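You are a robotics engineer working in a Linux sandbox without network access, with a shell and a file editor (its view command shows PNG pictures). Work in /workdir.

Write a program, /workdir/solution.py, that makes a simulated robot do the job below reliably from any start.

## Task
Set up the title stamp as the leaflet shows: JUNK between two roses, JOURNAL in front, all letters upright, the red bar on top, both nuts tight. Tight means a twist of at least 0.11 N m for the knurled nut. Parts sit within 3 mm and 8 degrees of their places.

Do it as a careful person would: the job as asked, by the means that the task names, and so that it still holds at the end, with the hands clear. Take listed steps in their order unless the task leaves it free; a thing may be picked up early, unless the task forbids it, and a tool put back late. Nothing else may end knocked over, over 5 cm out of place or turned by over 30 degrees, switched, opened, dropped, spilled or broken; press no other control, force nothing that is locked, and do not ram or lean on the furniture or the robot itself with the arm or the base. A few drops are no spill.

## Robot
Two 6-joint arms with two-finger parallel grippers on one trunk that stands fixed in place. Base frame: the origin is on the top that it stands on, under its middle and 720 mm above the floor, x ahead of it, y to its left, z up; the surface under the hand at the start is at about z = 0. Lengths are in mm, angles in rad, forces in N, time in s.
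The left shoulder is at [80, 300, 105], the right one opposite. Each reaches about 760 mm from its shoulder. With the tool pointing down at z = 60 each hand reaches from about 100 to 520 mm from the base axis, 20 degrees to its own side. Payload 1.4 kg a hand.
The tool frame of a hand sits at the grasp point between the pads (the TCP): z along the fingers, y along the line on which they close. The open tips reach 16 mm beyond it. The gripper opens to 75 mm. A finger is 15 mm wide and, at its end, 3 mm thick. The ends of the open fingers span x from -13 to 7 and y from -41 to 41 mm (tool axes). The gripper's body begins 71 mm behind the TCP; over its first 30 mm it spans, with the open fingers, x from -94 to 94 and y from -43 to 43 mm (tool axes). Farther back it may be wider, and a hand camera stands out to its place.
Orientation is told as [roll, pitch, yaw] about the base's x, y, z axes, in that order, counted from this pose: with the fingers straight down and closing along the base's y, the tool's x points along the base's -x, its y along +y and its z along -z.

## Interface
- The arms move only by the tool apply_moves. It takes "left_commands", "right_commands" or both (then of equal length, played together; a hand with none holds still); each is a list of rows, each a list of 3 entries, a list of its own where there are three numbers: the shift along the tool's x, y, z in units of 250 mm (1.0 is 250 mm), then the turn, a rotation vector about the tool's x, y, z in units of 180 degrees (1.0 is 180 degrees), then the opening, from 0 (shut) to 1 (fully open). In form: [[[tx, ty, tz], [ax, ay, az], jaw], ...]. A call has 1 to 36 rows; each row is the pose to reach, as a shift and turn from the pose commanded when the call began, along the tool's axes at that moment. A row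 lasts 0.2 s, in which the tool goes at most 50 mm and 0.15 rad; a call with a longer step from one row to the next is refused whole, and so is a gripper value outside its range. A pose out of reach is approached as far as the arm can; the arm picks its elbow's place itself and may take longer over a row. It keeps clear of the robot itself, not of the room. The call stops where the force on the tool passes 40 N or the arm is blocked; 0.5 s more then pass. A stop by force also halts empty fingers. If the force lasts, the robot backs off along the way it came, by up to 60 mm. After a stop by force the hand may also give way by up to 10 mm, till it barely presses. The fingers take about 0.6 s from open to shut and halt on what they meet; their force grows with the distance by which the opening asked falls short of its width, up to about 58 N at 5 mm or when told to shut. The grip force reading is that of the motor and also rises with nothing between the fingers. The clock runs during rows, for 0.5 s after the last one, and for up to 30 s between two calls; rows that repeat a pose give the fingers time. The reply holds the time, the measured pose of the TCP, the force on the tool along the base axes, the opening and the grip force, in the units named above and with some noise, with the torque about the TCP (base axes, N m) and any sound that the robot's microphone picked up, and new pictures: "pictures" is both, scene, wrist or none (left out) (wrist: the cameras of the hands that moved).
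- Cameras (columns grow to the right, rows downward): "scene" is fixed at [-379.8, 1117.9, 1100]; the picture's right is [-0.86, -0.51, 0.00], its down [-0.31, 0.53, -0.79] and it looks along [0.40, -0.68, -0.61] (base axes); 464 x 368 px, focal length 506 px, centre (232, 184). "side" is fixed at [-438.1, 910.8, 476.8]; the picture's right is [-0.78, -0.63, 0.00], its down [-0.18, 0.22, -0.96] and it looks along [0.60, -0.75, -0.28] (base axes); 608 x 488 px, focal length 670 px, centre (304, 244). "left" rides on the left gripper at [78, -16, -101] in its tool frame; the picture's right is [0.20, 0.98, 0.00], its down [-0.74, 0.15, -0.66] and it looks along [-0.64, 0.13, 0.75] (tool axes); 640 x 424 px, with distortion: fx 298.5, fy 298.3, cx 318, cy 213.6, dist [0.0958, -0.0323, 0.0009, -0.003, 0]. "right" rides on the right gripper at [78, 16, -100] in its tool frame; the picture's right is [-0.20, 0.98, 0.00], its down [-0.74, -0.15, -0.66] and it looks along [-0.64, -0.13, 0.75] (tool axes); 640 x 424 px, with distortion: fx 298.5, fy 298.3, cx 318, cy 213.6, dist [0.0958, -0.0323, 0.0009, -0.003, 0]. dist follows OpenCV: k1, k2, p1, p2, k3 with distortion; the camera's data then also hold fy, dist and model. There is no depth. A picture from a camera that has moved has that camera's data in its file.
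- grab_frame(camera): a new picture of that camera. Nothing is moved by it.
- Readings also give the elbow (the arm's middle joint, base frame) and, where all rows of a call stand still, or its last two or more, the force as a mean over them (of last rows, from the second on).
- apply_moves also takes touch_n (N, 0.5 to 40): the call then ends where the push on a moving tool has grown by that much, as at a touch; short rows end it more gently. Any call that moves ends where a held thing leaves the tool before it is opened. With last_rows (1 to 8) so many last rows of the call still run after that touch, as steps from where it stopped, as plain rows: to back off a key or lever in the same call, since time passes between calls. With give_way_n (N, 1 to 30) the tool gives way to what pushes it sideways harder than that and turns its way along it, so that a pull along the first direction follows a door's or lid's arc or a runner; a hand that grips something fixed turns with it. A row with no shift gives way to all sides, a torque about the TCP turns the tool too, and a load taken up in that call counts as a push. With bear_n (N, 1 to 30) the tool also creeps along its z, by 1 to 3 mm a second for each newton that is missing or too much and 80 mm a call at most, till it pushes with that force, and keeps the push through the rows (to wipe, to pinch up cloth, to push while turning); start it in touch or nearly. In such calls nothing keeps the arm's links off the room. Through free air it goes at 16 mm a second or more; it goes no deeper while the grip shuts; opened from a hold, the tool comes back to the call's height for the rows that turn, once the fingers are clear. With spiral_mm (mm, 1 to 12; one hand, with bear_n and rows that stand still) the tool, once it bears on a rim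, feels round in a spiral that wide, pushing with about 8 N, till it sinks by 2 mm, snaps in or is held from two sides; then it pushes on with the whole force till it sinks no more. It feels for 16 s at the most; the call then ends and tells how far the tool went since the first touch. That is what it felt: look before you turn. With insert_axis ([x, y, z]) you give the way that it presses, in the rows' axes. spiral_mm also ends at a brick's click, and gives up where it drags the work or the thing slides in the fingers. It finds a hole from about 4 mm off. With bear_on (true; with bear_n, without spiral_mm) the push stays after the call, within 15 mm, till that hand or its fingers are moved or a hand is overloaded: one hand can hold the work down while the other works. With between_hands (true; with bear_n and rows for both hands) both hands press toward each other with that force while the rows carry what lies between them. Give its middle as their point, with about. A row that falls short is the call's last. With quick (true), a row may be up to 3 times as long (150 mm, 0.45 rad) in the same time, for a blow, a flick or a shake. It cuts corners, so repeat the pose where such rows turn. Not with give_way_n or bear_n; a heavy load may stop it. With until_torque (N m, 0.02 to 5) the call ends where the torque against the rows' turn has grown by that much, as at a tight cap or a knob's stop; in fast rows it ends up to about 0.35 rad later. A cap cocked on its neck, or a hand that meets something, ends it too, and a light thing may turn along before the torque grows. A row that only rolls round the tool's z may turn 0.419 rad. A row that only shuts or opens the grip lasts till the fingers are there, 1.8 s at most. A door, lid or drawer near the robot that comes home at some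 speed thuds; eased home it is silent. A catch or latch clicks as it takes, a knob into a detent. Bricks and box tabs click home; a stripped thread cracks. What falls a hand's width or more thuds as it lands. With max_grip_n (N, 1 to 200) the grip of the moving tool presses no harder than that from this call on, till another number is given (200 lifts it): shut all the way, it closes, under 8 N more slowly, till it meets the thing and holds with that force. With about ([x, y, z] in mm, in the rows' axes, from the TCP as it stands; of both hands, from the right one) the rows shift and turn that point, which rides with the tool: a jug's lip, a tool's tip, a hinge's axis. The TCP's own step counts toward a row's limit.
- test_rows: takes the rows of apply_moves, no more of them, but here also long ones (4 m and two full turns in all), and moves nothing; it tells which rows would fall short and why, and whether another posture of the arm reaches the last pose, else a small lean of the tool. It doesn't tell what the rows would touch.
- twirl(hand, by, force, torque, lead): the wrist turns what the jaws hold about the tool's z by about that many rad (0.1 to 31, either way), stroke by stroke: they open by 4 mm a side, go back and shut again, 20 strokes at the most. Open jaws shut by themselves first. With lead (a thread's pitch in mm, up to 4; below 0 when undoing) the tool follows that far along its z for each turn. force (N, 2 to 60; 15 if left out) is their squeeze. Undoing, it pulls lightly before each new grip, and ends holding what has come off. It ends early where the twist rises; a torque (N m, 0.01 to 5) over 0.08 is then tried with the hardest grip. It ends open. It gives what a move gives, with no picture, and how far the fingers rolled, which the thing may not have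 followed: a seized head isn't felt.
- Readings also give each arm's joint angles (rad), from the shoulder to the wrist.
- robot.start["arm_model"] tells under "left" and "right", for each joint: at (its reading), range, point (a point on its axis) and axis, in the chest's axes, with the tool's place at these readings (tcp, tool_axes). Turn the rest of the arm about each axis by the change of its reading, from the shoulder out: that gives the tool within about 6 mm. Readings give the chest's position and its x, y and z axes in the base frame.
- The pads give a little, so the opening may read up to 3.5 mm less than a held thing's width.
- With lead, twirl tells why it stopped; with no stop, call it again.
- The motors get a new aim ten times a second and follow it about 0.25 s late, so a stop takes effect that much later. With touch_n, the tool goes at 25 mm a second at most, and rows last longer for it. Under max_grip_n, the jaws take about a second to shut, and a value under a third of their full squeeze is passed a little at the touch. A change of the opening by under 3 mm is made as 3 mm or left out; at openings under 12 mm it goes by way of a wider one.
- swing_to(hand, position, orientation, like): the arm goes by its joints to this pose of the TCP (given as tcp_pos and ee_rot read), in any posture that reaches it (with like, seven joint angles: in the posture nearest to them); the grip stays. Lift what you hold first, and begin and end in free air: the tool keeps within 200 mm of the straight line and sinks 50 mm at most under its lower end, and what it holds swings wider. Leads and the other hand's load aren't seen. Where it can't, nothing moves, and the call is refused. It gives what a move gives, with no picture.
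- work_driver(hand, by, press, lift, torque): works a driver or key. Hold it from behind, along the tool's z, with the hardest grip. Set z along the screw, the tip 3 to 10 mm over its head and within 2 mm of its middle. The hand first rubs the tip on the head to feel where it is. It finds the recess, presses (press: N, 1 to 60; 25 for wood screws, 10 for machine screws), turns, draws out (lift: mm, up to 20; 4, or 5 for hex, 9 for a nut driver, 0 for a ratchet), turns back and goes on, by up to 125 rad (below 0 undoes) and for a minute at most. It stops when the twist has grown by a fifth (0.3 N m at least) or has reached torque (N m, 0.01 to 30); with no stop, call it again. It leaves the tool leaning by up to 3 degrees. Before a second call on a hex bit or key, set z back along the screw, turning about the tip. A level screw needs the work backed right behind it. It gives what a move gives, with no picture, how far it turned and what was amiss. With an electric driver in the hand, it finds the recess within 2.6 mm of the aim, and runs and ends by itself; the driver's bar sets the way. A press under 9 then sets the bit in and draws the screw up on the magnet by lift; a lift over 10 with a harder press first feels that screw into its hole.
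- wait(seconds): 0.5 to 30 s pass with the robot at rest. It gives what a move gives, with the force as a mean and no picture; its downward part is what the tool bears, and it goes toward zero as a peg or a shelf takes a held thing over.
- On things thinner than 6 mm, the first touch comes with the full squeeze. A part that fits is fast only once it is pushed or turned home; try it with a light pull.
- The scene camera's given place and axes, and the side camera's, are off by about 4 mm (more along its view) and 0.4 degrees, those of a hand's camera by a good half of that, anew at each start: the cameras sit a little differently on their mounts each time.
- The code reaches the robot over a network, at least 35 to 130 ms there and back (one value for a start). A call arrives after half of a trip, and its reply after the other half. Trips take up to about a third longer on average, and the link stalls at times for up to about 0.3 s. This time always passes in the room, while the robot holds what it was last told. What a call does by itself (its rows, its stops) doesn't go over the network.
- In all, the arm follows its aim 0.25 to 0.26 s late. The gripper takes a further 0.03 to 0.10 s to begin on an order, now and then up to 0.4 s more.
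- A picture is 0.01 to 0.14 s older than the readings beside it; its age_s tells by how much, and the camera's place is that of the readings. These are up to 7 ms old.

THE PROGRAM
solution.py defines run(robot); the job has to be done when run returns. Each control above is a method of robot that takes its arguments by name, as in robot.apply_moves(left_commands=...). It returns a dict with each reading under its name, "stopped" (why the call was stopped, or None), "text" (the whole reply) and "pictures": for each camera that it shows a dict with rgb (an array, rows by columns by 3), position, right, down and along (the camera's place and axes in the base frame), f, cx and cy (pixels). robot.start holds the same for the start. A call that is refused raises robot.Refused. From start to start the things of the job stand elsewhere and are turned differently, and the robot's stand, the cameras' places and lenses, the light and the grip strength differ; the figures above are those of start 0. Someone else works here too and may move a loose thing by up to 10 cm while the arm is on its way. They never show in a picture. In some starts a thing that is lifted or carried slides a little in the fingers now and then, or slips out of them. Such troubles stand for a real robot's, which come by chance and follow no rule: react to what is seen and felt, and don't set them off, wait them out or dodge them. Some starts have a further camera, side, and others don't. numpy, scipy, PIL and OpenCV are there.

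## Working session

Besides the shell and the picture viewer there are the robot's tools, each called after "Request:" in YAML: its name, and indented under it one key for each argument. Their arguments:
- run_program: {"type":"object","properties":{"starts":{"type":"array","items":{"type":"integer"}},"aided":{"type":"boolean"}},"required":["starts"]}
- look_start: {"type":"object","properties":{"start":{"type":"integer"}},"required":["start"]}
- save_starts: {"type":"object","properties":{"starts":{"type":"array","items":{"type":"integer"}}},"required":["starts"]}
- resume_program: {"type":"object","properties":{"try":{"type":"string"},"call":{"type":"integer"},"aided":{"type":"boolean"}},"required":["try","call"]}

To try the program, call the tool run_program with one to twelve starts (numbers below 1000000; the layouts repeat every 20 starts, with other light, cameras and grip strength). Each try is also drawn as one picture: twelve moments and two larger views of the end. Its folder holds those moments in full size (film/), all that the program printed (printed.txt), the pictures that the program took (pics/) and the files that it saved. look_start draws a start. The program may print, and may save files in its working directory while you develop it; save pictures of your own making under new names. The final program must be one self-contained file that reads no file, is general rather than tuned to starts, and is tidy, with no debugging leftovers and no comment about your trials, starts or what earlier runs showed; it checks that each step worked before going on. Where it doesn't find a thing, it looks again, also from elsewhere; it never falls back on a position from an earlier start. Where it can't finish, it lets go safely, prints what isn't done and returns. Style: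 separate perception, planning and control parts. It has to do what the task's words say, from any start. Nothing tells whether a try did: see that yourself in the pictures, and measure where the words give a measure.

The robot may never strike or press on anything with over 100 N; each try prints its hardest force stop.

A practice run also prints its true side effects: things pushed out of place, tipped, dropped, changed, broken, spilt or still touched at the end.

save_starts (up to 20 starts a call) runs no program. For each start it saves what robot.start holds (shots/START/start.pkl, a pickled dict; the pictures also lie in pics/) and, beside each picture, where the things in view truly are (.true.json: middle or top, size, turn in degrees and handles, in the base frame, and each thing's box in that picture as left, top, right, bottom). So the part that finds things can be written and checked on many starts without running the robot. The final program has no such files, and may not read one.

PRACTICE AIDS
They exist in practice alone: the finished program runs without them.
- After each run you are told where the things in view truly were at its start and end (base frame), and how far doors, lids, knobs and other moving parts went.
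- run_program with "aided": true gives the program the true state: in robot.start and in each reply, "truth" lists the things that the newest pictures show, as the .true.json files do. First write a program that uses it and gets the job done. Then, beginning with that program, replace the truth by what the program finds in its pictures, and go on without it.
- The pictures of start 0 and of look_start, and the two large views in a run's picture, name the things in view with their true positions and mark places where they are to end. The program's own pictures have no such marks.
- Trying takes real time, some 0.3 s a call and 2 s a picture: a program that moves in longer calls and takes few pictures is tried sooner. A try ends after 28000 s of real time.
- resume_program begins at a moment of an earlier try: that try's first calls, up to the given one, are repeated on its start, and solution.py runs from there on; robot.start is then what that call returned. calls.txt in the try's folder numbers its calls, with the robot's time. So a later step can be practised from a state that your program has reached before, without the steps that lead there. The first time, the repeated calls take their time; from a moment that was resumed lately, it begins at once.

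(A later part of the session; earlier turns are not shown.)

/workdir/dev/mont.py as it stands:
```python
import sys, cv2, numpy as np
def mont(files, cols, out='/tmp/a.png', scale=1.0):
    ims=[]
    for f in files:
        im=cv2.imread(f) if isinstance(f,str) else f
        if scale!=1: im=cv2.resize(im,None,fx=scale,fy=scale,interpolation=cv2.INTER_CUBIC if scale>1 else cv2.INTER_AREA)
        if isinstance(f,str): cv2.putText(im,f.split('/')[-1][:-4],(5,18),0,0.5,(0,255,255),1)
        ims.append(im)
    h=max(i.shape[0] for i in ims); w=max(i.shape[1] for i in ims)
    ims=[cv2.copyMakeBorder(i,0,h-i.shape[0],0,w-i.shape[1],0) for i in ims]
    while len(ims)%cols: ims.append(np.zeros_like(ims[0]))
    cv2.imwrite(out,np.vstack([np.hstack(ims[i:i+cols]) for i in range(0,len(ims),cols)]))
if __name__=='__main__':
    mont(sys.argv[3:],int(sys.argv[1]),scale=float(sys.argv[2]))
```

```bash
cd /workdir && cat src/c_edges.py src/d_kit.py
```

```text
# ======================================================================================
# Perception: pictures and edge fitting
# ======================================================================================

# Kinds of edge, named after what lies inside: how the logarithms of red, green and blue change on
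# the way out. A line is a light stroke on the mat; a crease may go either way.
LINE, CREASE, DARK, GREEN, WOOD, PALE, RED, BLUE = range(8)
EDGE_COLOUR = np.array([[0, 0, 0], [0, 0, 0], [.33, .34, .33], [0, -1, 1], [-.5, 0, .5],
                        [-.2, -.3, -.5], [-.5, .5, 0], [.5, 0, -.5]], np.float32)


def sample(image, pixels):
    """Bilinear samples of an image at an array of pixel positions."""
    count = pixels.size // 2
    grid = np.zeros((count // 512 + 1, 512, 2), np.float32)
    grid.reshape(-1, 2)[:count] = pixels.reshape(-1, 2)
    values = cv2.remap(image, grid, None, cv2.INTER_LINEAR, borderMode=cv2.BORDER_REPLICATE)
    return values.reshape((-1,) + image.shape[2:])[:count].reshape(pixels.shape[:-1] + image.shape[2:])


class View:
    """One picture of a wrist camera. `read` is its pose by the motors, `camera` that in the kit frame."""

    def __init__(self, picture, side, reply):
        self.side, self.opening = side, reply[side + "_width"]
        self.angles = np.array(reply[side + "_joint angles"])
        self.image = picture["rgb"].astype(np.float32) / 255
        self.focal = np.array([picture["f"], picture.get("fy", picture["f"])])
        self.centre = np.array([picture["cx"], picture["cy"]])
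        self.distortion = np.array(picture.get("dist", np.zeros(5)), float)
        axes = np.transpose([picture["right"], picture["down"], picture["along"]])
        self.read = pose(picture["position"], Rotation.from_matrix(axes).as_matrix())
        self.camera = self.read
        self.free = np.ones(self.image.shape[:2], np.uint8)
        self.fitted = False

    def pixels(self, points):
        """Pixel positions of points given in the camera's frame."""
        depth = np.maximum(points[..., 2], 1.0)
        x, y = points[..., 0] / depth, points[..., 1] / depth
        k1, k2, p1, p2, k3 = self.distortion
        r2 = np.minimum(x * x + y * y, 2.2)
        gain = 1 + r2 * (k1 + r2 * (k2 + r2 * k3))
        bent = np.stack([x * gain + 2 * p1 * x * y + p2 * (r2 + 2 * x * x),
                         y * gain + 2 * p2 * x * y + p1 * (r2 + 2 * y * y)], -1)
        return bent * self.focal + self.centre

    def project(self, points):
        return self.pixels(carry(inverse(self.camera), points))

    def mask_hand(self, mount):
        """Marks the pixels that the hand itself covers; mount is the camera's pose in the tool frame."""
        self.free[:] = 1
        self.free[335:] = 0
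        for sign in (1, -1):
            for upper, lower in zip(FINGER, FINGER[1:]):
                corners = [(x, sign * (self.opening / 2 + y), z) for z, far, thick in (upper, lower)
                           for x, y in ((FINGER_NEAR, 0), (FINGER_NEAR, thick), (far, 0), (far, thick / 2))]
                outline = np.round(self.pixels(carry(inverse(mount), corners))).astype(np.int32)
                cv2.fillConvexPoly(self.free, cv2.convexHull(outline), 0)
        self.free = cv2.erode(self.free, np.ones((5, 5)), borderValue=0)

    def shows(self, pixels):
        return sample(self.free, pixels) > 0

    def sees(self, points, obstacles=()):
        """Which points of the kit frame are in plain sight."""
        points = np.asarray(points, float)
        seen = self.shows(self.project(points))
        for box in obstacles:
            seen &= ~box.hides(self.camera[:3, 3], points)
        return seen


def edge_line(start, end, outward, kind, piece=8.0, trim=1.5):
    """A straight edge as rows of: middle, half span, outward direction, kind."""
    start, end = np.array(start, float), np.array(end, float)
    length = np.linalg.norm(end - start)
    count = max(1, round((length - 2 * trim) / piece))
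    along, half = (end - start) / length, (length - 2 * trim) / count / 2
    return [[*(start + along * (trim + (2 * i + 1) * half)), *(along * half), *outward, kind]
            for i in range(count)]


def edge_rectangle(x, y, z, half, kind, piece=8.0, trim=1.5):
    rows, (a, b) = [], half
    for sign in (1, -1):
        rows += edge_line((x + sign * a, y - b, z), (x + sign * a, y + b, z), (sign, 0, 0), kind, piece, trim)
        rows += edge_line((x - a, y + sign * b, z), (x + a, y + sign * b, z), (0, sign, 0), kind, piece, trim)
    return rows


def edge_circle(x, y, z, radius, kind, count=16):
    angles = np.arange(count) * 2 * np.pi / count
    return [[x + radius * c, y + radius * s, z, -0.12 * radius * s, 0.12 * radius * c, 0, c, s, 0, kind]
            for c, s in zip(np.cos(angles), np.sin(angles))]


def facing(edges, eye):
    """Which edges belong to a side that is turned to the eye."""
    return ((eye - edges[:, :3]) * edges[:, 6:9]).sum(1) > 0


def slab_edges(top, depth, eye):
    """The edges of a flat part, from the outline of its top: toward the eye, the side shows too."""
    top = np.array(top)
    near = facing(top, eye)
    foot = top[near] - np.r_[0, 0, depth, np.zeros(7)]
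    top[near, 9] = CREASE
    return np.r_[top, foot]


def trace_edges(view, to_camera, edges, reach):
    """Searches across each edge: its pixel, its normal, and the offsets and strengths of candidates."""
    middle, ahead, behind, outside = (view.pixels(carry(to_camera, edges[:, :3] + extra))
                                      for extra in (0, edges[:, 3:6], -edges[:, 3:6], 0.5 * edges[:, 6:9]))
    along = (ahead - behind) / 2
    normal = along[:, ::-1] * (-1, 1) / (np.linalg.norm(along, axis=1, keepdims=True) + 1e-9)
    normal *= np.where(((outside - middle) * normal).sum(1) < 0, -1, 1)[:, None]
    step = 0.5
    offsets = np.arange(-reach - 3, reach + 3.01, step)
    strip = (middle[:, None, None] + offsets[:, None, None] * normal[:, None, None]
             + np.linspace(-0.9, 0.9, 9)[:, None] * along[:, None, None])
    profile = sample(view.image, strip).mean(2)
    level = ndimage.gaussian_filter1d(profile.mean(2), 2.0 / step, axis=1) + 0.06
    kinds = edges[:, 9].astype(int)
    grey = profile.mean(2)
    ridge = 4 * (-ndimage.gaussian_filter1d(grey, 1.0 / step, axis=1, order=2) / step
                 - np.abs(ndimage.gaussian_filter1d(grey, 2.0 / step, axis=1, order=1))) / step
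    slope = np.sqrt((ndimage.gaussian_filter1d(profile, 0.7 / step, axis=1, order=1) ** 2).mean(2)) / step
    score = np.where(kinds[:, None] == LINE, ridge, slope)
    tint = np.einsum("nmc,nc->nm", np.log(profile + 0.04), EDGE_COLOUR[kinds])
    change = ndimage.gaussian_filter1d(tint, 1.0 / step, axis=1, order=1)[:, 1:-1] / step
    plausible = np.where(kinds[:, None] <= CREASE, 1, np.clip(change / 0.015, 0, 1))
    left, peak, right = score[:, :-2], score[:, 1:-1], score[:, 2:]
    found = (peak > left) & (peak >= right) & (peak > 0) & (np.abs(offsets[1:-1]) <= reach)
    found &= view.shows(strip[:, 1:-1, 4])
    strength = np.where(found, plausible * peak / level[:, 1:-1], 0)
    place = offsets[1:-1] + 0.5 * step * (left - right) / np.minimum(left - 2 * peak + right, -1e-9)
    best = np.argsort(-strength, axis=1)[:, :2 + int(reach / 8)]
    strength, place = np.take_along_axis(strength, best, 1), np.take_along_axis(place, best, 1)
    strength = strength ** 2 / (strength ** 2 + 0.03 ** 2 + 0.3 * strength[:, :1] ** 2)
    return middle, normal, np.where(strength > 0, place, 0), strength


class EdgeFit:
    """Finds the parameters at which a model's edges lie on those of a picture.

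    to_camera maps the parameters, which are zero at first and have the covariance `prior`,
    to the model's pose in the camera's frame. `support` tells how well the edges were met.
    """
    CLUTTER = 0.08

    def __init__(self, view, edges, to_camera, prior):
        self.view, self.to_camera, self.prior = view, to_camera, prior
        self.values, self.covariance = np.zeros(len(prior)), prior
        self.support, self.count, self.score = 0.0, 0, -np.inf
        reach = None
        for _ in range(3):
            self.edges = edges[view.shows(view.pixels(carry(to_camera(self.values), edges[:, :3])))]
            if len(self.edges) < 4:
                return
            reach = self._improve(reach)
            if reach <= 3:
                break
            reach = max(3.0, reach / 4)

    def _improve(self, reach):
        base, points = self.to_camera(self.values), self.edges[:, :3]
        steps = 1e-3 * np.sqrt(np.diag(self.prior))
        here = self.view.pixels(carry(base, points))
        motion = np.stack([self.view.pixels(carry(self.to_camera(self.values + d), points)) - here
                           for d in np.diag(steps)], -1) / steps
        first = reach is None
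        if first:
            wander = np.sqrt(np.einsum("nai,ij,naj->na", motion, self.prior, motion).max(1))
            reach = float(np.clip(3 * np.median(wander), 4, 48))
        _, normal, places, strengths = trace_edges(self.view, base, self.edges, reach)
        jacobian = np.einsum("na,nai->ni", normal, motion)
        blur = max(0.8, reach / 9) if first else max(0.8, reach / 4)
        guesses = np.zeros((1, len(steps)))
        if first:
            guesses = self._guesses(jacobian, places, strengths, reach, blur)
        information = np.linalg.inv(self.prior)
        for sigma in np.r_[np.geomspace(blur, max(0.5, blur / 3), 9), [max(0.5, blur / 3)] * 2]:
            misses = (guesses @ jacobian.T)[:, :, None] - places
            match = strengths * np.exp(-0.5 * (misses / sigma) ** 2)
            total = match.sum(2)
            weights = match / (total + self.CLUTTER)[:, :, None] * np.sqrt(strengths) / sigma ** 2
            normal_matrix = (jacobian.T * weights.sum(2)[:, None]) @ jacobian + information
            pull = (weights * places).sum(2) @ jacobian - information @ self.values
            ends = guesses + self.values
            scores = np.log1p(total / self.CLUTTER).sum(1) - 0.5 * ((ends @ information) * ends).sum(1)
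            guesses = np.linalg.solve(normal_matrix, pull[:, :, None])[:, :, 0]
        best = scores.argmax()
        self.values = self.values + guesses[best]
        self.covariance = np.linalg.inv(normal_matrix[best])
        self.met = total[best] > 0.2
        self.support, self.count, self.score = self.met.mean(), int(self.met.sum()), scores[best]
        return reach

    def _guesses(self, jacobian, places, strengths, reach, blur):
        """The most promising of many draws from the prior."""
        offsets = np.arange(-reach, reach + 0.1, 0.5)
        bumps = strengths[:, None] * np.exp(-0.5 * ((offsets[:, None] - places[:, None]) / (1.3 * blur)) ** 2)
        table = np.pad(np.log1p(bumps.max(2) / (3 * self.CLUTTER)), ((0, 0), (1, 1))).astype(np.float32)
        draws = np.random.default_rng(0).standard_normal((int(250 * reach), len(self.prior)))
        draws[0] = 0
        guesses = draws @ np.linalg.cholesky(self.prior).T
        some = np.arange(0, len(table), 1 + len(table) // 350)
        columns = np.clip((guesses @ jacobian[some].T + reach) * 2 + 1.5, 0, table.shape[1] - 1).astype(int)
        scores = table[some, columns].sum(1) - 0.25 * (draws ** 2).sum(1)
        return guesses[np.argsort(-scores)[:int(6 + reach)]]


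# ======================================================================================
# Perception: where the camera is
# ======================================================================================

def fixed_boxes():
    boxes = [Box.standing(0, 0, HOLDER_HALF, HOLDER_Z)]
    boxes += [Box.standing(x, y, RACK_HALF, RACK_Z) for x, y in RACKS]
    for y in (STUD_Y, -STUD_Y):
        boxes += [Box.standing(0, y, (SHOULDER_R,) * 2, SHOULDER_Z), Box.standing(0, y, (THREAD_R,) * 2, STUD_Z)]
    return boxes


def grid_edges():
    rows = []
    for x, y in itertools.product(GRID_X, GRID_Y):
        if x + 20 < MAT_X[1]:
            rows += edge_line((x, y, MAT_Z), (x + 20, y, MAT_Z), (0, 1, 0), LINE, 20)
        if y + 20 < MAT_Y[1]:
            rows += edge_line((x, y, MAT_Z), (x, y + 20, MAT_Z), (1, 0, 0), LINE, 20)
    return np.array(rows)


FIXED_BOXES, GRID_EDGES = fixed_boxes(), grid_edges()


def kit_edges(view, obstacles, with_grid=True):
    """The edges of the mat, the holder and the racks that the view should show."""
    eye = view.camera[:3, 3]
    parts = [edge_rectangle(np.mean(MAT_X), 0, MAT_Z, (np.ptp(MAT_X) / 2, MAT_Y[1]), BLUE, 14)]
    holder = np.array(edge_rectangle(0, 0, HOLDER_Z, HOLDER_HALF, GREEN, 6))
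    holder[facing(holder, eye), 9] = CREASE
    parts.append(holder)
    parts += [edge_rectangle(x, y, HOLDER_Z, (POCKET_HALF,) * 2, DARK, 6, 2) for _, x, y in POCKETS]
    parts += [slab_edges(edge_rectangle(x, y, RACK_Z, RACK_HALF, WOOD), RACK_Z - MAT_Z, eye) for x, y in RACKS]
    edges = np.concatenate(parts + [GRID_EDGES] * with_grid)
    edges = edges[np.linalg.norm(edges[:, :3] - eye, axis=1) < 2.0 * eye[2]]
    edges = edges[view.sees(edges[:, :3])]
    seen = np.ones(len(edges), bool)
    for end in (1, -1):
        seen &= view.sees(edges[:, :3] + end * edges[:, 3:6], FIXED_BOXES + list(obstacles))
    return edges[seen]


def fit_camera(view, prior, obstacles, with_grid=True):
    """Moves view.camera, known to within the covariance `prior`, to where the picture was taken."""
    start = view.camera
    fit = EdgeFit(view, kit_edges(view, obstacles, with_grid), lambda x: inverse(nudged(start, x)), prior)
    view.camera = nudged(start, fit.values)
    return fit


def colour_tints(image):
    """How blue and how green each pixel is, whatever its brightness."""
    red, green, blue = np.moveaxis(image + 0.03, -1, 0)
    return np.stack([(blue - red) / (blue + red), 2 * (2 * green - red - blue) / (red + green + blue)], -1)


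def find_kit(view):
    """Rough poses of the kit in the frame of the readings, by its colours; the best comes first."""
    cell, half = 2.5, 120
    centre = view.read[:2, 3] + 140 * view.read[:2, 2] / np.linalg.norm(view.read[:2, 2])
    steps = np.arange(-half, half + 1) * cell
    ground = np.stack(np.broadcast_arrays(centre[0] + steps[:, None], centre[1] + steps, 14.0), -1)
    pixels = view.pixels(carry(inverse(view.read), ground))
    valid = view.shows(pixels) & (np.linalg.norm(ground - view.read[:3, 3], axis=-1) < 1.8 * view.read[2, 3])
    tints = colour_tints(sample(cv2.GaussianBlur(view.image, (0, 0), 1.2), pixels))
    tints = np.clip(tints - np.median(tints[valid], 0), -0.5, 0.5)
    tints = ((tints - tints[valid].mean(0)) * valid[..., None]).astype(np.float32)
    found = []
    across = np.arange(-half - 100, half + 101) * cell, np.arange(-half - 200, half + 201) * cell
    for yaw in np.radians(np.arange(-24, 25, 3)):
        x = np.abs(np.cos(yaw) * across[0][:, None] + np.sin(yaw) * across[1] - np.mean(MAT_X))
        y = np.abs(np.cos(yaw) * across[1] - np.sin(yaw) * across[0][:, None])
        along = np.cos(yaw) * across[0][:, None] + np.sin(yaw) * across[1]
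        drawing = np.zeros(x.shape + (2,), np.float32) + np.float32((-0.3, 0))
        drawing[(x < np.ptp(MAT_X) / 2) & (y < MAT_Y[1])] = (0.3, 0)
        drawing[(np.abs(along) < HOLDER_HALF[0]) & (y < HOLDER_HALF[1])] = (0.05, 0.6)
        for rack_x, rack_y in RACKS:
            drawing[(np.abs(along - rack_x) < RACK_HALF[0]) & (np.abs(y - abs(rack_y)) < RACK_HALF[1])] = (-0.3, 0)
        _, score, _, (column, row) = cv2.minMaxLoc(cv2.matchTemplate(drawing, tints, cv2.TM_CCORR))
        place = centre - cell * np.array([row - 100, column - 200])
        found.append((score, level_pose(*place, 0, yaw)))
    return [kit for _, kit in sorted(found, key=lambda entry: -entry[0])]


class Tracker:
    """Kalman filter for how one arm's readings differ from the truth.

    Its state: the kit's pose, each joint's offset and how that changes with the joint's angle,
    the camera's offset on its mount, and each joint's play, which is forgotten as the joint moves.
    """
    KIT, OFFSET, SLOPE, MOUNT, PLAY = (slice(6 * i, 6 * i + 6) for i in range(5))
    PLAY_SPREAD = np.radians([0.2, 0.15, 0.15, 0.2, 0.2, 0.3])

    def __init__(self, kinematics, kit):
        self.kinematics, self.kit = kinematics, kit
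        self.angles = self.middle = kinematics.rest
        self.state = np.zeros(30)
        self.covariance = np.diag(np.r_[np.diag(spread((25, 25, 3), (0.3, 0.3, 4))), np.radians([1.5] * 6) ** 2,
                                        [0.008 ** 2] * 6, np.diag(spread(2.5, 0.3)), self.PLAY_SPREAD ** 2])

    def correct(self, read, angles, state=None):
        """The true pose, in the kit frame, of something on the hand with this pose by the readings."""
        state = self.state if state is None else state
        error = state[self.OFFSET] + state[self.SLOPE] * (angles - self.middle) + state[self.PLAY]
        bend = self.kinematics.forward(angles + error) @ inverse(self.kinematics.forward(angles))
        return inverse(nudged(self.kit, state[self.KIT])) @ bend @ read

    def camera(self, read, angles, state=None):
        state = self.state if state is None else state
        return self.correct(read, angles, state) @ nudged(np.eye(4), state[self.MOUNT])

    def readings_for(self, camera, nominal):
        """The joint readings at which the camera has this pose, and their margin to the limits."""
        state = self.state
        tool = nudged(self.kit, state[self.KIT]) @ camera @ inverse(nominal @ nudged(np.eye(4), state[self.MOUNT]))
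        angles = self.kinematics.solve(tool)
        if angles is None:
            return None, -1.0
        angles = angles - state[self.OFFSET] - state[self.SLOPE] * (angles - self.middle) - state[self.PLAY]
        return angles, self.kinematics.margin(angles)

    def _linearised(self, read, angles):
        guess = self.camera(read, angles)
        columns = [twist_to(guess, self.camera(read, angles, self.state + d)) for d in 1e-4 * np.eye(30)]
        return guess, np.transpose(columns) / 1e-4

    def predict(self, read, angles):
        """The camera's likely pose at these readings, and its covariance."""
        keep = np.ones(30)
        keep[self.PLAY] = 0.8 * np.exp(-np.abs(angles - self.angles) / 0.03)
        self.state, self.angles = self.state * keep, angles
        self.covariance = self.covariance * np.outer(keep, keep)
        self.covariance[self.PLAY, self.PLAY] += np.diag((1 - keep[self.PLAY] ** 2) * self.PLAY_SPREAD ** 2)
        guess, jacobian = self._linearised(read, angles)
        return guess, jacobian @ self.covariance @ jacobian.T

    def learn(self, read, angles, camera, noise):
        before = self.state
        for _ in range(2):
            guess, jacobian = self._linearised(read, angles)
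            gain = self.covariance @ jacobian.T @ np.linalg.inv(jacobian @ self.covariance @ jacobian.T + noise)
            self.state = before + gain @ (twist_to(guess, camera) + jacobian @ (self.state - before))
        self.covariance = self.covariance - gain @ jacobian @ self.covariance
        self.covariance = (self.covariance + self.covariance.T) / 2


def lock_on(view, kinematics):
    """A tracker from a first view of the holder, or None if the kit isn't found in it."""
    best = None
    for kit in find_kit(view)[:3]:
        view.camera = inverse(kit) @ view.read
        lever = np.eye(6)
        lever[:3, 3:] = np.cross(np.eye(3), view.camera[:3, :3] @ (0, 0.3, -1) * view.camera[2, 3]).T
        fit = fit_camera(view, lever @ spread((4, 4, 7), (2.5, 2.5, 1.5)) @ lever.T, [], with_grid=False)
        if fit.count and (best is None or fit.score > best[0].score):
            best = fit, kit, view.camera
    if best is None:
        return None
    fit, kit, view.camera = best
    pockets = fit.met[fit.edges[:, 9] == DARK]
    if fit.support < 0.6 or pockets.sum() < 30 or pockets.mean() < 0.7:
        return None
    fit = fit_camera(view, spread(2, 0.6), [])
    tracker = Tracker(kinematics, kit)
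    angles = view.angles[kinematics.joints]
    tracker.predict(view.read, angles)
    tracker.learn(view.read, angles, view.camera, 4 * fit.covariance + spread(0.1, 0.03))
    view.fitted = True
    return tracker


def locate(view, tracker, obstacles):
    """Sets view.camera from the readings and the picture; view.fitted tells if the picture helped."""
    angles = view.angles[tracker.kinematics.joints]
    guess, covariance = tracker.predict(view.read, angles)
    view.camera = guess
    fit = fit_camera(view, 2 * covariance + spread(0.5, 0.15), obstacles)
    view.fitted = fit.count >= 30 and fit.support >= 0.35
    if view.fitted:
        tracker.learn(view.read, angles, view.camera, 4 * fit.covariance + spread(0.1, 0.03))
    else:
        view.camera = guess
    return fit
```

```bash
cd /workdir && cat src/e_hand.py src/f_labels.py src/g_things.py; cat dev/load.py; cat /tmp/t9.py
```

```text
def finger_edges(opening):
    """The outlines of the two open fingers in the tool frame."""
    rows = []
    for sign in (1, -1):
        def point(x, y, z):
            return x, sign * (opening / 2 + y), z
        rows += edge_line(point(6.3, 3.4, 13), point(6.3, 7.5, -10), (0, sign, 0), CREASE, 4, 0)
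        rows += edge_line(point(6.5, 10.2, -18), point(6.5, 22.8, -48), (0, sign, 0), CREASE, 5, 0)
        rows += edge_line(point(-13.5, 0, 6), point(-57.3, 2.9, -42), (0, -sign, 0), CREASE, 6, 0)
        rows += edge_line(point(7.0, 0.7, 14.7), point(7.0, 1.9, 14.7), (0, 0, 1), CREASE, 0.4, 0)
    return np.array(rows)


def measure_mount(view, nominal):
    """How the camera is off its nominal place on the hand, from the open fingers; None if unclear."""
    view.free[:] = 1
    fit = EdgeFit(view, finger_edges(view.opening), lambda x: inverse(nominal @ nudged(np.eye(4), x)),
                  spread((2, 2, 3.5), 0.25))
    return fit.values if fit.support > 0.75 else None


# ======================================================================================
# Perception: the labels
# ======================================================================================

def arc(x, y, width, height, start, end):
    angles = np.radians(np.linspace(start, end, 14))
    return list(zip(x + width * np.cos(angles), y + height * np.sin(angles)))


# The strokes of each letter on its label, to the right and upward from the middle.
STROKES = {
    "A": [[(-4.2, -5), (0, 6), (4.2, -5)], [(-2.3, -1.1), (2.3, -1.1)]],
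    "E": [[(3.2, 4.6), (-2.8, 4.6), (-2.8, -3.4), (3.3, -3.4)], [(-2.8, 0.6), (2.8, 0.6)]],
    "J": [[(-0.4, 4.6), (2.1, 4.6)] + arc(-0.25, -1.3, 2.35, 2.2, 0, -160)],
    "K": [[(-3.1, 6), (-3.1, -5)], [(-2.5, -0.4), (3.7, 6)], [(-0.7, 1.1), (4.5, -5)]],
    "L": [[(-2.4, 6), (-2.4, -3.4), (3.1, -3.4)]],
    "M": [[(-3.9, -5), (-3.9, 5.3), (-3.2, 5.3), (0, -4.2), (3.2, 5.3), (3.9, 5.3), (3.9, -5)]],
    "N": [[(-3.2, -5), (-3.2, 5.3), (-2.7, 5.3), (2.7, -4.2), (3.2, -4.2), (3.2, 6)]],
    "O": [arc(0, 0.55, 3.7, 4.0, 0, 180) + arc(0, 0.55, 3.7, 4.0, 180, 360)],
    "R": [[(-3.2, -5), (-3.2, 4.6)] + arc(1.0, 2.4, 2.2, 2.2, 90, -90) + [(-3.2, 0.2)], [(0.7, 0.2), (4, -5)]],
    "S": [arc(0, 2.6, 2.8, 2.1, 20, 255) + arc(0, -1.5, 3.0, 2.1, 75, -165)],
    "U": [[(-3.15, 6)] + arc(0, -0.8, 3.15, 2.7, 180, 360) + [(3.15, 6)]],
}
GLYPHS = list(STROKES) + ["*"]
LABEL_STEPS = np.linspace(6.25, -6.25, 26)
LABEL_GRID = np.stack(np.broadcast_arrays(LABEL_STEPS[:, None], LABEL_STEPS, 0.0), -1).reshape(-1, 3)


def draw_label(glyph):
    """A label as it reads upright, sampled on LABEL_GRID."""
    scale, size = 16, 208
    canvas = np.full((size, size, 3), 255, np.uint8)

    def pixel(x, y):
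        return round(size / 2 - 0.5 + scale * x), round(size / 2 - 0.5 - scale * y)

    if glyph == "*":
        pink, pale = (225, 130, 165), (250, 225, 245)
        discs = [(x, y, 2.8, pink) for x, y in ((2.9, 0), (-2.9, 0), (0, 2.9), (0, -2.9))]
        for x, y, radius, colour in discs + [(0, 0, 3.5, pale), (0, 0, 2.2, pink), (0, 0, 1.0, pale)]:
            cv2.circle(canvas, pixel(x, y), round(radius * scale), colour, -1)
    else:
        strokes = [np.array([pixel(*point) for point in stroke]) for stroke in STROKES[glyph]]
        cv2.polylines(canvas, strokes, False, (70, 66, 60), round(1.8 * scale))
        canvas[:pixel(0, 5.4)[1]] = canvas[pixel(0, -4.3)[1]:] = 255
        cv2.rectangle(canvas, pixel(-5, -5.3), pixel(5, -6.3), (190, 80, 75), -1)
    blurred = cv2.GaussianBlur(canvas.astype(np.float32), (0, 0), 0.4 * scale)
    return cv2.resize(blurred, (len(LABEL_STEPS),) * 2, interpolation=cv2.INTER_AREA)


def label_features(patches):
    """Patches of n x pixels x 3 as unit vectors free of brightness and colour cast, and their contrast."""
    relative = patches / (patches.mean(1, keepdims=True) + 1e-3) - 1
    grey = relative.mean(2, keepdims=True)
    vectors = (grey + 1.5 * (relative - grey)).reshape(len(patches), -1)
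    length = np.linalg.norm(vectors, axis=1)
    return vectors / (length[:, None] + 1e-6), length / np.sqrt(vectors.shape[1])


LABEL_BANK = label_features(np.array([np.rot90(draw_label(glyph), quarter).reshape(-1, 3)
                                      for glyph in GLYPHS for quarter in range(4)]))[0]


class Label:
    """A label as read in one picture. The x axis of its pose points to the letter's top."""

    def __init__(self, view, glyph, place, score):
        self.glyph, self.pose, self.score, self.margin = glyph, place, score, 0.0
        self.eye = view.camera[:3, 3]
        self.distance = np.linalg.norm(place[:3, 3] - self.eye)
        paper = np.percentile(sample(view.image, view.project(carry(place, LABEL_GRID))), 80, axis=0)
        strip = [[(x, y, 0) for y in np.linspace(-4, 4, 9)] for x in (-5.4, -5.8, -6.2)]
        red, green, blue = (sample(view.image, view.project(carry(place, strip))).mean(1) / (paper + 1e-3)).T
        self.underline = (red - green - 1.5 * np.abs(green - blue)).max()

    def merit(self):
        """The match, with a bonus for a red line under a letter that reads the same upside down."""
        return self.score + (self.glyph in "NOS") * np.clip(2 * self.underline, -0.05, 0.05)

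    def is_clear(self):
        return self.score > 0.78 and self.margin > 0.05


def read_label(view, guess, span=3.0):
    """The best reading of a label that lies in the plane of the pose `guess`, near its origin."""
    cell, half = 0.25, 72
    steps = np.arange(-half, half + 1) * cell
    plane = carry(guess, np.stack(np.broadcast_arrays(steps, steps[:, None], 0.0), -1))
    flat = cv2.GaussianBlur(sample(view.image, view.project(plane)), (0, 0), 0.8)

    def search(middle, shifts, turns, bank):
        trials = middle + np.array(list(itertools.product(shifts, shifts, turns)))
        cos, sin = np.cos(trials[:, 2:]), np.sin(trials[:, 2:])
        x, y = LABEL_GRID[:, 0], LABEL_GRID[:, 1]
        pixels = np.stack([trials[:, :1] + cos * x - sin * y, trials[:, 1:2] + sin * x + cos * y], -1)
        vectors, contrast = label_features(sample(flat, pixels / cell + half))
        scores = vectors @ bank.T * np.minimum(1, contrast / 0.04)[:, None]
        return trials[scores.argmax(0)], scores.max(0)

    places, scores = search(0, np.arange(-span, span + 0.1), np.radians(np.arange(-30, 46, 15)), LABEL_BANK)
    entries = [entry for entry in np.argsort(-scores) if entry < len(scores) - 3]     # one rose will do
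    readings = []
    for entry in entries[:3 if scores.max() > 0.55 else 1]:
        place = places[entry]
        for shift, turn in ((0.6, 0.12), (0.3, 0.06), (0.15, 0.03), (0.07, 0.015)):
            (place,), (score,) = search(place, (-shift, 0, shift), (-turn, 0, turn), LABEL_BANK[[entry]])
        found = guess @ level_pose(place[0], place[1], 0, place[2] + entry % 4 * np.pi / 2)
        readings.append(Label(view, GLYPHS[entry // 4], found, score))
    readings.sort(key=lambda label: -label.merit())
    if len(readings) > 1:
        readings[0].margin = readings[0].merit() - readings[1].merit()
    return readings[0]


def plan_view(view, z, reach, cell=1.0):
    """The picture laid onto a level plane of the kit frame: its points, colours and which are seen."""
    eye = view.camera[:3, 3]
    xs = np.arange(max(eye[0] - reach, MAT_X[0] - 90), min(eye[0] + reach, MAT_X[1] + 10), cell)
    ys = np.arange(eye[1] - reach, eye[1] + reach, cell)
    points = np.stack(np.broadcast_arrays(xs[:, None], ys, float(z)), -1)
    pixels = view.project(points)
    seen = view.shows(pixels) & (np.linalg.norm(points[..., :2] - eye[:2], axis=-1) < reach)
    return points, sample(view.image, pixels), seen


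def find_labels(view, z=LABEL_Z):
    """All labels that a picture shows clearly on stamps that stand with their tops at this height."""
    points, colours, seen = plan_view(view, z, 1.3 * (view.camera[2, 3] - z))
    whole = cv2.erode(seen.astype(np.uint8), np.ones((13, 13)), borderValue=0) > 0
    pale = colours.min(2)
    paper = cv2.morphologyEx(pale, cv2.MORPH_CLOSE, np.ones((5, 5)))
    likeness = cv2.blur(paper - pale, (11, 11)) * cv2.blur(paper, (13, 13)) ** 2 * whole
    likeness = cv2.GaussianBlur(likeness, (0, 0), 1.0)
    peaks = np.argwhere((likeness == cv2.dilate(likeness, np.ones((13, 13)))) & whole)
    labels = []
    for row, column in sorted(peaks.tolist(), key=lambda peak: -likeness[tuple(peak)])[:18]:
        label = read_label(view, pose(points[row, column]), span=4.0)
        if label.is_clear() and view.sees(carry(label.pose, LABEL_GRID[::5])).mean() > 0.95:
            labels.append(label)
    return labels


# ======================================================================================
# Perception: the loose things
# ======================================================================================

def cylinder_sides(radius, bottom, top, eye, kind):
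    """The two outlines of an upright cylinder round the origin, as seen from the eye."""
    bearing, opening = np.arctan2(eye[1], eye[0]), np.arccos(min(1.0, radius / np.hypot(*eye[:2])))
    rows = []
    for angle in (bearing + opening, bearing - opening):
        x, y = radius * np.cos(angle), radius * np.sin(angle)
        rows += edge_line((x, y, bottom), (x, y, top), (x / radius, y / radius, 0), kind, 3, 0.5)
    return np.array(rows)


class Stamp:
    """Its frame is centred on the label, with z out of it and x to the letter's top."""
    WIDTH = 2 * STAMP_HALF

    def __init__(self, glyph, place):
        self.glyph, self.pose = glyph, place

    def __str__(self):
        return "rose stamp" if self.glyph == "*" else f"stamp {self.glyph}"

    def boxes(self):
        return [Box(self.pose @ pose((0, 0, -STAMP_LENGTH / 2)), (STAMP_HALF, STAMP_HALF, STAMP_LENGTH / 2))]

    @staticmethod
    def edges(eye):
        """The edges that show from a point of its own frame."""
        half, rows = np.array([STAMP_HALF, STAMP_HALF, STAMP_LENGTH / 2]), []
        middle, axes = np.array([0, 0, -STAMP_LENGTH / 2]), np.eye(3)
        for (i, j), signs in itertools.product(((0, 1), (0, 2), (1, 2)), itertools.product((1, -1), repeat=2)):
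            normals = axes[[i, j]] * np.array(signs)[:, None]
            centre, along = middle + normals.sum(0) * half, axes[3 - i - j] * half
            shown = normals @ (eye - centre) > 0
            if shown.any():
                kind = CREASE if shown.all() or normals[1, 2] > 0 else WOOD
                rows += edge_line(centre - along, centre + along, normals.sum(0), kind, 2.0 if j == 2 else 4.0)
        return np.array(rows)


class Bar:
    """Its frame is centred on the top face, with y along it."""
    WIDTH = 2 * KNOB_R

    def __init__(self, place):
        self.pose = place

    def __str__(self):
        return "pressure bar"

    def boxes(self):
        return [Box(self.pose @ pose((0, 0, -BAR_THICK / 2)), (*BAR_HALF, BAR_THICK / 2)),
                Box(self.pose @ pose((0, 0, KNOB_Z[1] / 2)), (KNOB_R, KNOB_R, KNOB_Z[1] / 2))]

    @staticmethod
    def edges(eye):
        plate = slab_edges(edge_rectangle(0, 0, 0, BAR_HALF, RED, 7), BAR_THICK, eye)
        holes = [row for y in (STUD_Y, -STUD_Y) for row in edge_circle(0, y, 0, BAR_HOLE_R, CREASE, 10)]
        neck = np.array(edge_circle(0, 0, 0, NECK_R, CREASE))
        flat = np.concatenate([plate, holes, neck[facing(neck, eye)]])
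        knob = Box.standing(0, 0, (KNOB_R, KNOB_R), KNOB_Z[1], KNOB_Z[0])
        top = np.array(edge_circle(0, 0, KNOB_Z[1] - 0.7, KNOB_R - 0.7, CREASE, 28))
        foot = np.array(edge_circle(0, 0, KNOB_Z[0] + 0.7, KNOB_R - 0.7, CREASE, 20))
        sides = cylinder_sides(KNOB_R, KNOB_Z[0] + 2, KNOB_Z[1] - 2, eye, CREASE)
        return np.concatenate([flat[~knob.hides(eye, flat[:, :3])], top[~facing(top, eye)],
                               foot[facing(foot, eye)], sides])


class Nut:
    """Its frame is centred on the top face."""
    WIDTH = 2 * NUT_R

    def __init__(self, place):
        self.pose = place

    def __str__(self):
        return "knurled nut"

    def boxes(self):
        turns = (self.pose @ level_pose(0, 0, -NUT_HEIGHT / 2, yaw) for yaw in np.arange(4) * np.pi / 4)
        return [Box(middle, (0.95 * NUT_R, 0.4 * NUT_R, NUT_HEIGHT / 2)) for middle in turns]

    @staticmethod
    def edges(eye):
        top = np.array(edge_circle(0, 0, 0, NUT_R - 0.3, CREASE, 32))
        foot = np.array(edge_circle(0, 0, -KNURL_HEIGHT, NUT_R - 0.3, CREASE, 20))
        return np.concatenate([top, edge_circle(0, 0, 0, NUT_HOLE_R, DARK, 14), foot[facing(foot, eye)]])


def fit_thing(view, thing, pivot, prior, visible):
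    """Fits a thing's pose to the picture, moving it about the pose `pivot` and along its axes.

    `visible` tells which points of the kit frame can be seen. The fit's `pose` is the result.
    """
    edges = thing.edges(carry(inverse(thing.pose), view.camera[:3, 3]))
    edges = edges[visible(carry(thing.pose, edges[:, :3]))]
    before, after = inverse(view.camera) @ pivot, inverse(pivot) @ thing.pose
    fit = EdgeFit(view, edges, lambda x: before @ nudged(np.eye(4), x) @ after, prior)
    fit.pose = pivot @ nudged(np.eye(4), fit.values) @ after
    return fit


def inside_fingers(points, opening):
    """Which points of the tool frame lie in a finger."""
    heights, far, thick = np.transpose(FINGER[::-1])
    x, y, z = points[..., 0], np.abs(points[..., 1]) - opening / 2, points[..., 2]
    return ((z < heights[-1]) & (x < FINGER_NEAR) & (x > np.interp(z, heights, far))
            & (y > 0) & (y < np.interp(z, heights, thick)))


def fit_held(view, tool, thing, prior, obstacles):
    """Fits the pose of the thing between the fingers; the prior is in the tool's axes."""
    def visible(points):
        eye, to_tool = view.camera[:3, 3], inverse(tool)
        rays = points[:, None] + np.linspace(0.005, 0.6, 60)[:, None] * (eye - points)[:, None]
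        seen = ~inside_fingers(carry(to_tool, rays), thing.WIDTH - 0.5).any(1)
        for box in obstacles:
            seen &= ~Box(box.middle, box.half + 0.7).hides(eye, points)
        return seen

    unmasked = copy.copy(view)
    unmasked.free = np.ones_like(view.free)
    return fit_thing(unmasked, thing, tool @ pose((0, 0, 10)), prior, visible)


def fit_lying(view, thing, prior, obstacles):
    return fit_thing(view, thing, thing.pose, prior, lambda points: view.sees(points, obstacles))


def find_bar(view, obstacles):
    """The bar, if the picture shows enough of it."""
    cell = 2.0
    points, colours, seen = plan_view(view, BAR_RESTING_Z - 2, 1.3 * view.camera[2, 3], cell)
    red, green, blue = np.moveaxis(colours + 0.02, -1, 0)
    is_red = (red > 1.2 * np.maximum(green, blue)) & (red - green > 2.5 * (green - blue)) & seen
    if is_red.sum() < 300:
        return None
    evidence = np.pad(np.float32(is_red - 0.5) * seen, 55).astype(np.float32)
    steps = np.arange(-55, 56) * cell
    guesses = []
    for yaw in np.radians(np.arange(-90, 90, 3)):
        across = np.abs(np.cos(yaw) * steps[:, None] + np.sin(yaw) * steps) - BAR_HALF[0]
        along = np.abs(np.cos(yaw) * steps - np.sin(yaw) * steps[:, None]) - BAR_HALF[1]
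        outside = np.maximum(across, along)
        shape = np.float32(outside < 0) - np.float32((outside > 2) & (outside < 8))
        _, score, _, (column, row) = cv2.minMaxLoc(cv2.matchTemplate(evidence, shape, cv2.TM_CCORR))
        guesses.append((score, level_pose(*points[row, column], yaw)))
    bar = Bar(max(guesses, key=lambda guess: guess[0])[1])
    fits = [fit_lying(view, Bar(bar.pose @ turned((0, roll, 0))), spread((3, 4, 3), (2, 6, 1.5)), obstacles)
            for roll in np.radians((-22, -11, 0, 11, 22))]
    bar.pose = max(fits, key=lambda fit: fit.score).pose
    fit = fit_lying(view, bar, spread(1.5, (1, 3, 0.7)), obstacles)
    bar.pose = fit.pose
    ends = view.sees(carry(bar.pose, [(0, STUD_Y, 0), (0, -STUD_Y, 0)]))
    return bar if fit.count >= 45 and fit.support > 0.6 and ends.any() else None


def find_nuts(view, obstacles, z=MAT_Z + NUT_HEIGHT):
    """The nuts that lie flat with their tops at about this height."""
    points, colours, seen = plan_view(view, z, 1.1 * (view.camera[2, 3] - z))
    radius = np.hypot(*np.mgrid[-15:16, -15:16])
    shape = np.float32((radius > NUT_HOLE_R) & (radius < NUT_R))
    brass = np.pad(colours @ np.float32((0.3, 1, -0.5)), 15, mode="edge")
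    likeness = cv2.matchTemplate(brass, shape, cv2.TM_CCOEFF_NORMED) * cv2.erode(np.uint8(seen), np.ones((13, 13)))
    nuts = []
    for row, column in np.argwhere((likeness == cv2.dilate(likeness, np.ones((15, 15)))) & (likeness > 0.45)):
        nut = Nut(pose(points[row, column]))
        fit = fit_lying(view, nut, spread((1.5, 1.5, 0.5), (1, 1, 0.1)), obstacles)
        if fit.count >= 28 and fit.support > 0.6 and fit.met[fit.edges[:, 9] == DARK].sum() >= 10:
            nuts.append(Nut(fit.pose))
    return nuts


import glob, pickle, sys, time
sys.path.insert(0,'/workdir/dev')
from mont import mont
for f in sorted(glob.glob('/workdir/src/[a-y]_*.py')): exec(compile(open(f).read(),f,'exec'))
np.set_printoptions(suppress=True, linewidth=170, precision=2)
def nominal(side):
    g=SIDES[side]
    return pose((78.33,-16.35*g,-100.95 if g>0 else -99.95),Rotation.from_matrix(np.array([[.203*g,.9792,0],[-.7388,.153*g,-.6563],[-.6427,.1333*g,.7545]]).T).as_matrix())
def bgr(v,sc=1):
    im=(v.image[...,::-1]*255).astype(np.uint8)
    return cv2.resize(im,None,fx=sc,fy=sc,interpolation=cv2.INTER_CUBIC) if sc!=1 else im.copy()
def dots(im,uv,col=(0,0,255),sc=1,r=1):
    for u in uv:
        if np.abs(u).max()<2000: cv2.circle(im,tuple(np.round(((u+.5)*sc-.5)*16).astype(int)),int(16*r),col,-1,cv2.LINE_AA,4)
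    return im
def drawfit(fit,sc=1,im=None):
    v=fit.view
    if im is None: im=bgr(v,sc)
    uv=v.pixels(carry(fit.to_camera(fit.values),fit.edges[:,:3]))
    if fit.count: dots(im,uv[fit.met],(0,255,0),sc); dots(im,uv[~fit.met],(0,0,255),sc)
    return im
def text(im,s,y=18): cv2.putText(im,s,(5,y),0,.55,(0,255,255),1,cv2.LINE_AA); return im
S5=(0,2,3,5,6,8,9,12,13,14,16,18)
def log5(s):
    L=pickle.load(open(f'/workdir/runs/005_start{s}/log.pkl','rb'))
    T=L[0]['r']['truth']; o=np.array([T[0]['centre'][0]-35,T[0]['centre'][1]-295,0]); V=[]
    for e in L[1:]:
        for k,p in e['r']['pictures'].items():
            v=View(p,k,e['r']); v.tag=e['tag']; v.truth=e['r']['truth']; v.mask_hand(nominal(k)); V.append(v)
    return L[0]['r'],o,V
def posed5(s):
    P=pickle.load(open('/tmp/poses5.pkl','rb')); st,o,V=log5(s)
    for side in SIDES:
        W=[v for v in V if v.side==side]; W=W[1:]+W[:1]
        for v,e in zip(W,P[s,side]): v.camera=e[3]
    return st,o,V
def tname(t): return '*' if 'rose' in t['name'] else t['name'].split()[1].upper()
def loadrun(d):
    D=pickle.load(open(f'/workdir/runs/{d}/log.pkl','rb')); L={e['n']:e for e in D['log']}
    T=D['start'].get('truth')
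    if T: k=[t for t in T if t['name']=='letter k stamp']; D['o']=np.array(k[0]['centre'])-[35,-295,27] if k else None
    return D,L
def viewof(e):
    s=e['side']; p=dict(e['r']['pictures'][s]); p['rgb']=cv2.imdecode(p['rgb'],1)
    v=View(p,s,e['r']); v.camera=e['camera']; v.mask_hand(e['mount']); v.fitted=True; v.mount=e['mount']; return v
exec(open('/workdir/dev/load.py').read())
D,L=loadrun(sys.argv[1]); ims=[]
for n in map(int,sys.argv[2:]):
    ims.append(text(bgr(viewof(L[n]))[:300],str(n)))
mont(ims,3)
```

```bash
cd /workdir && python3 /tmp/t9.py 008_start0 11 12 14 18 26 27 29 31 34 && ls runs/008_start0 runs/008_start0/film | head -40
```

```text
runs/008_start0:
calls.txt
dbg.txt
film
film.png
log.pkl
pics
printed.txt
solution.py

runs/008_start0/film:
00_0s.png
01_6s.png
02_12s.png
03_18s.png
04_24s.png
05_31s.png
06_31s.png
07_36s.png
08_80s.png
09_90s.png
10_100s.png
11_103s.png
```

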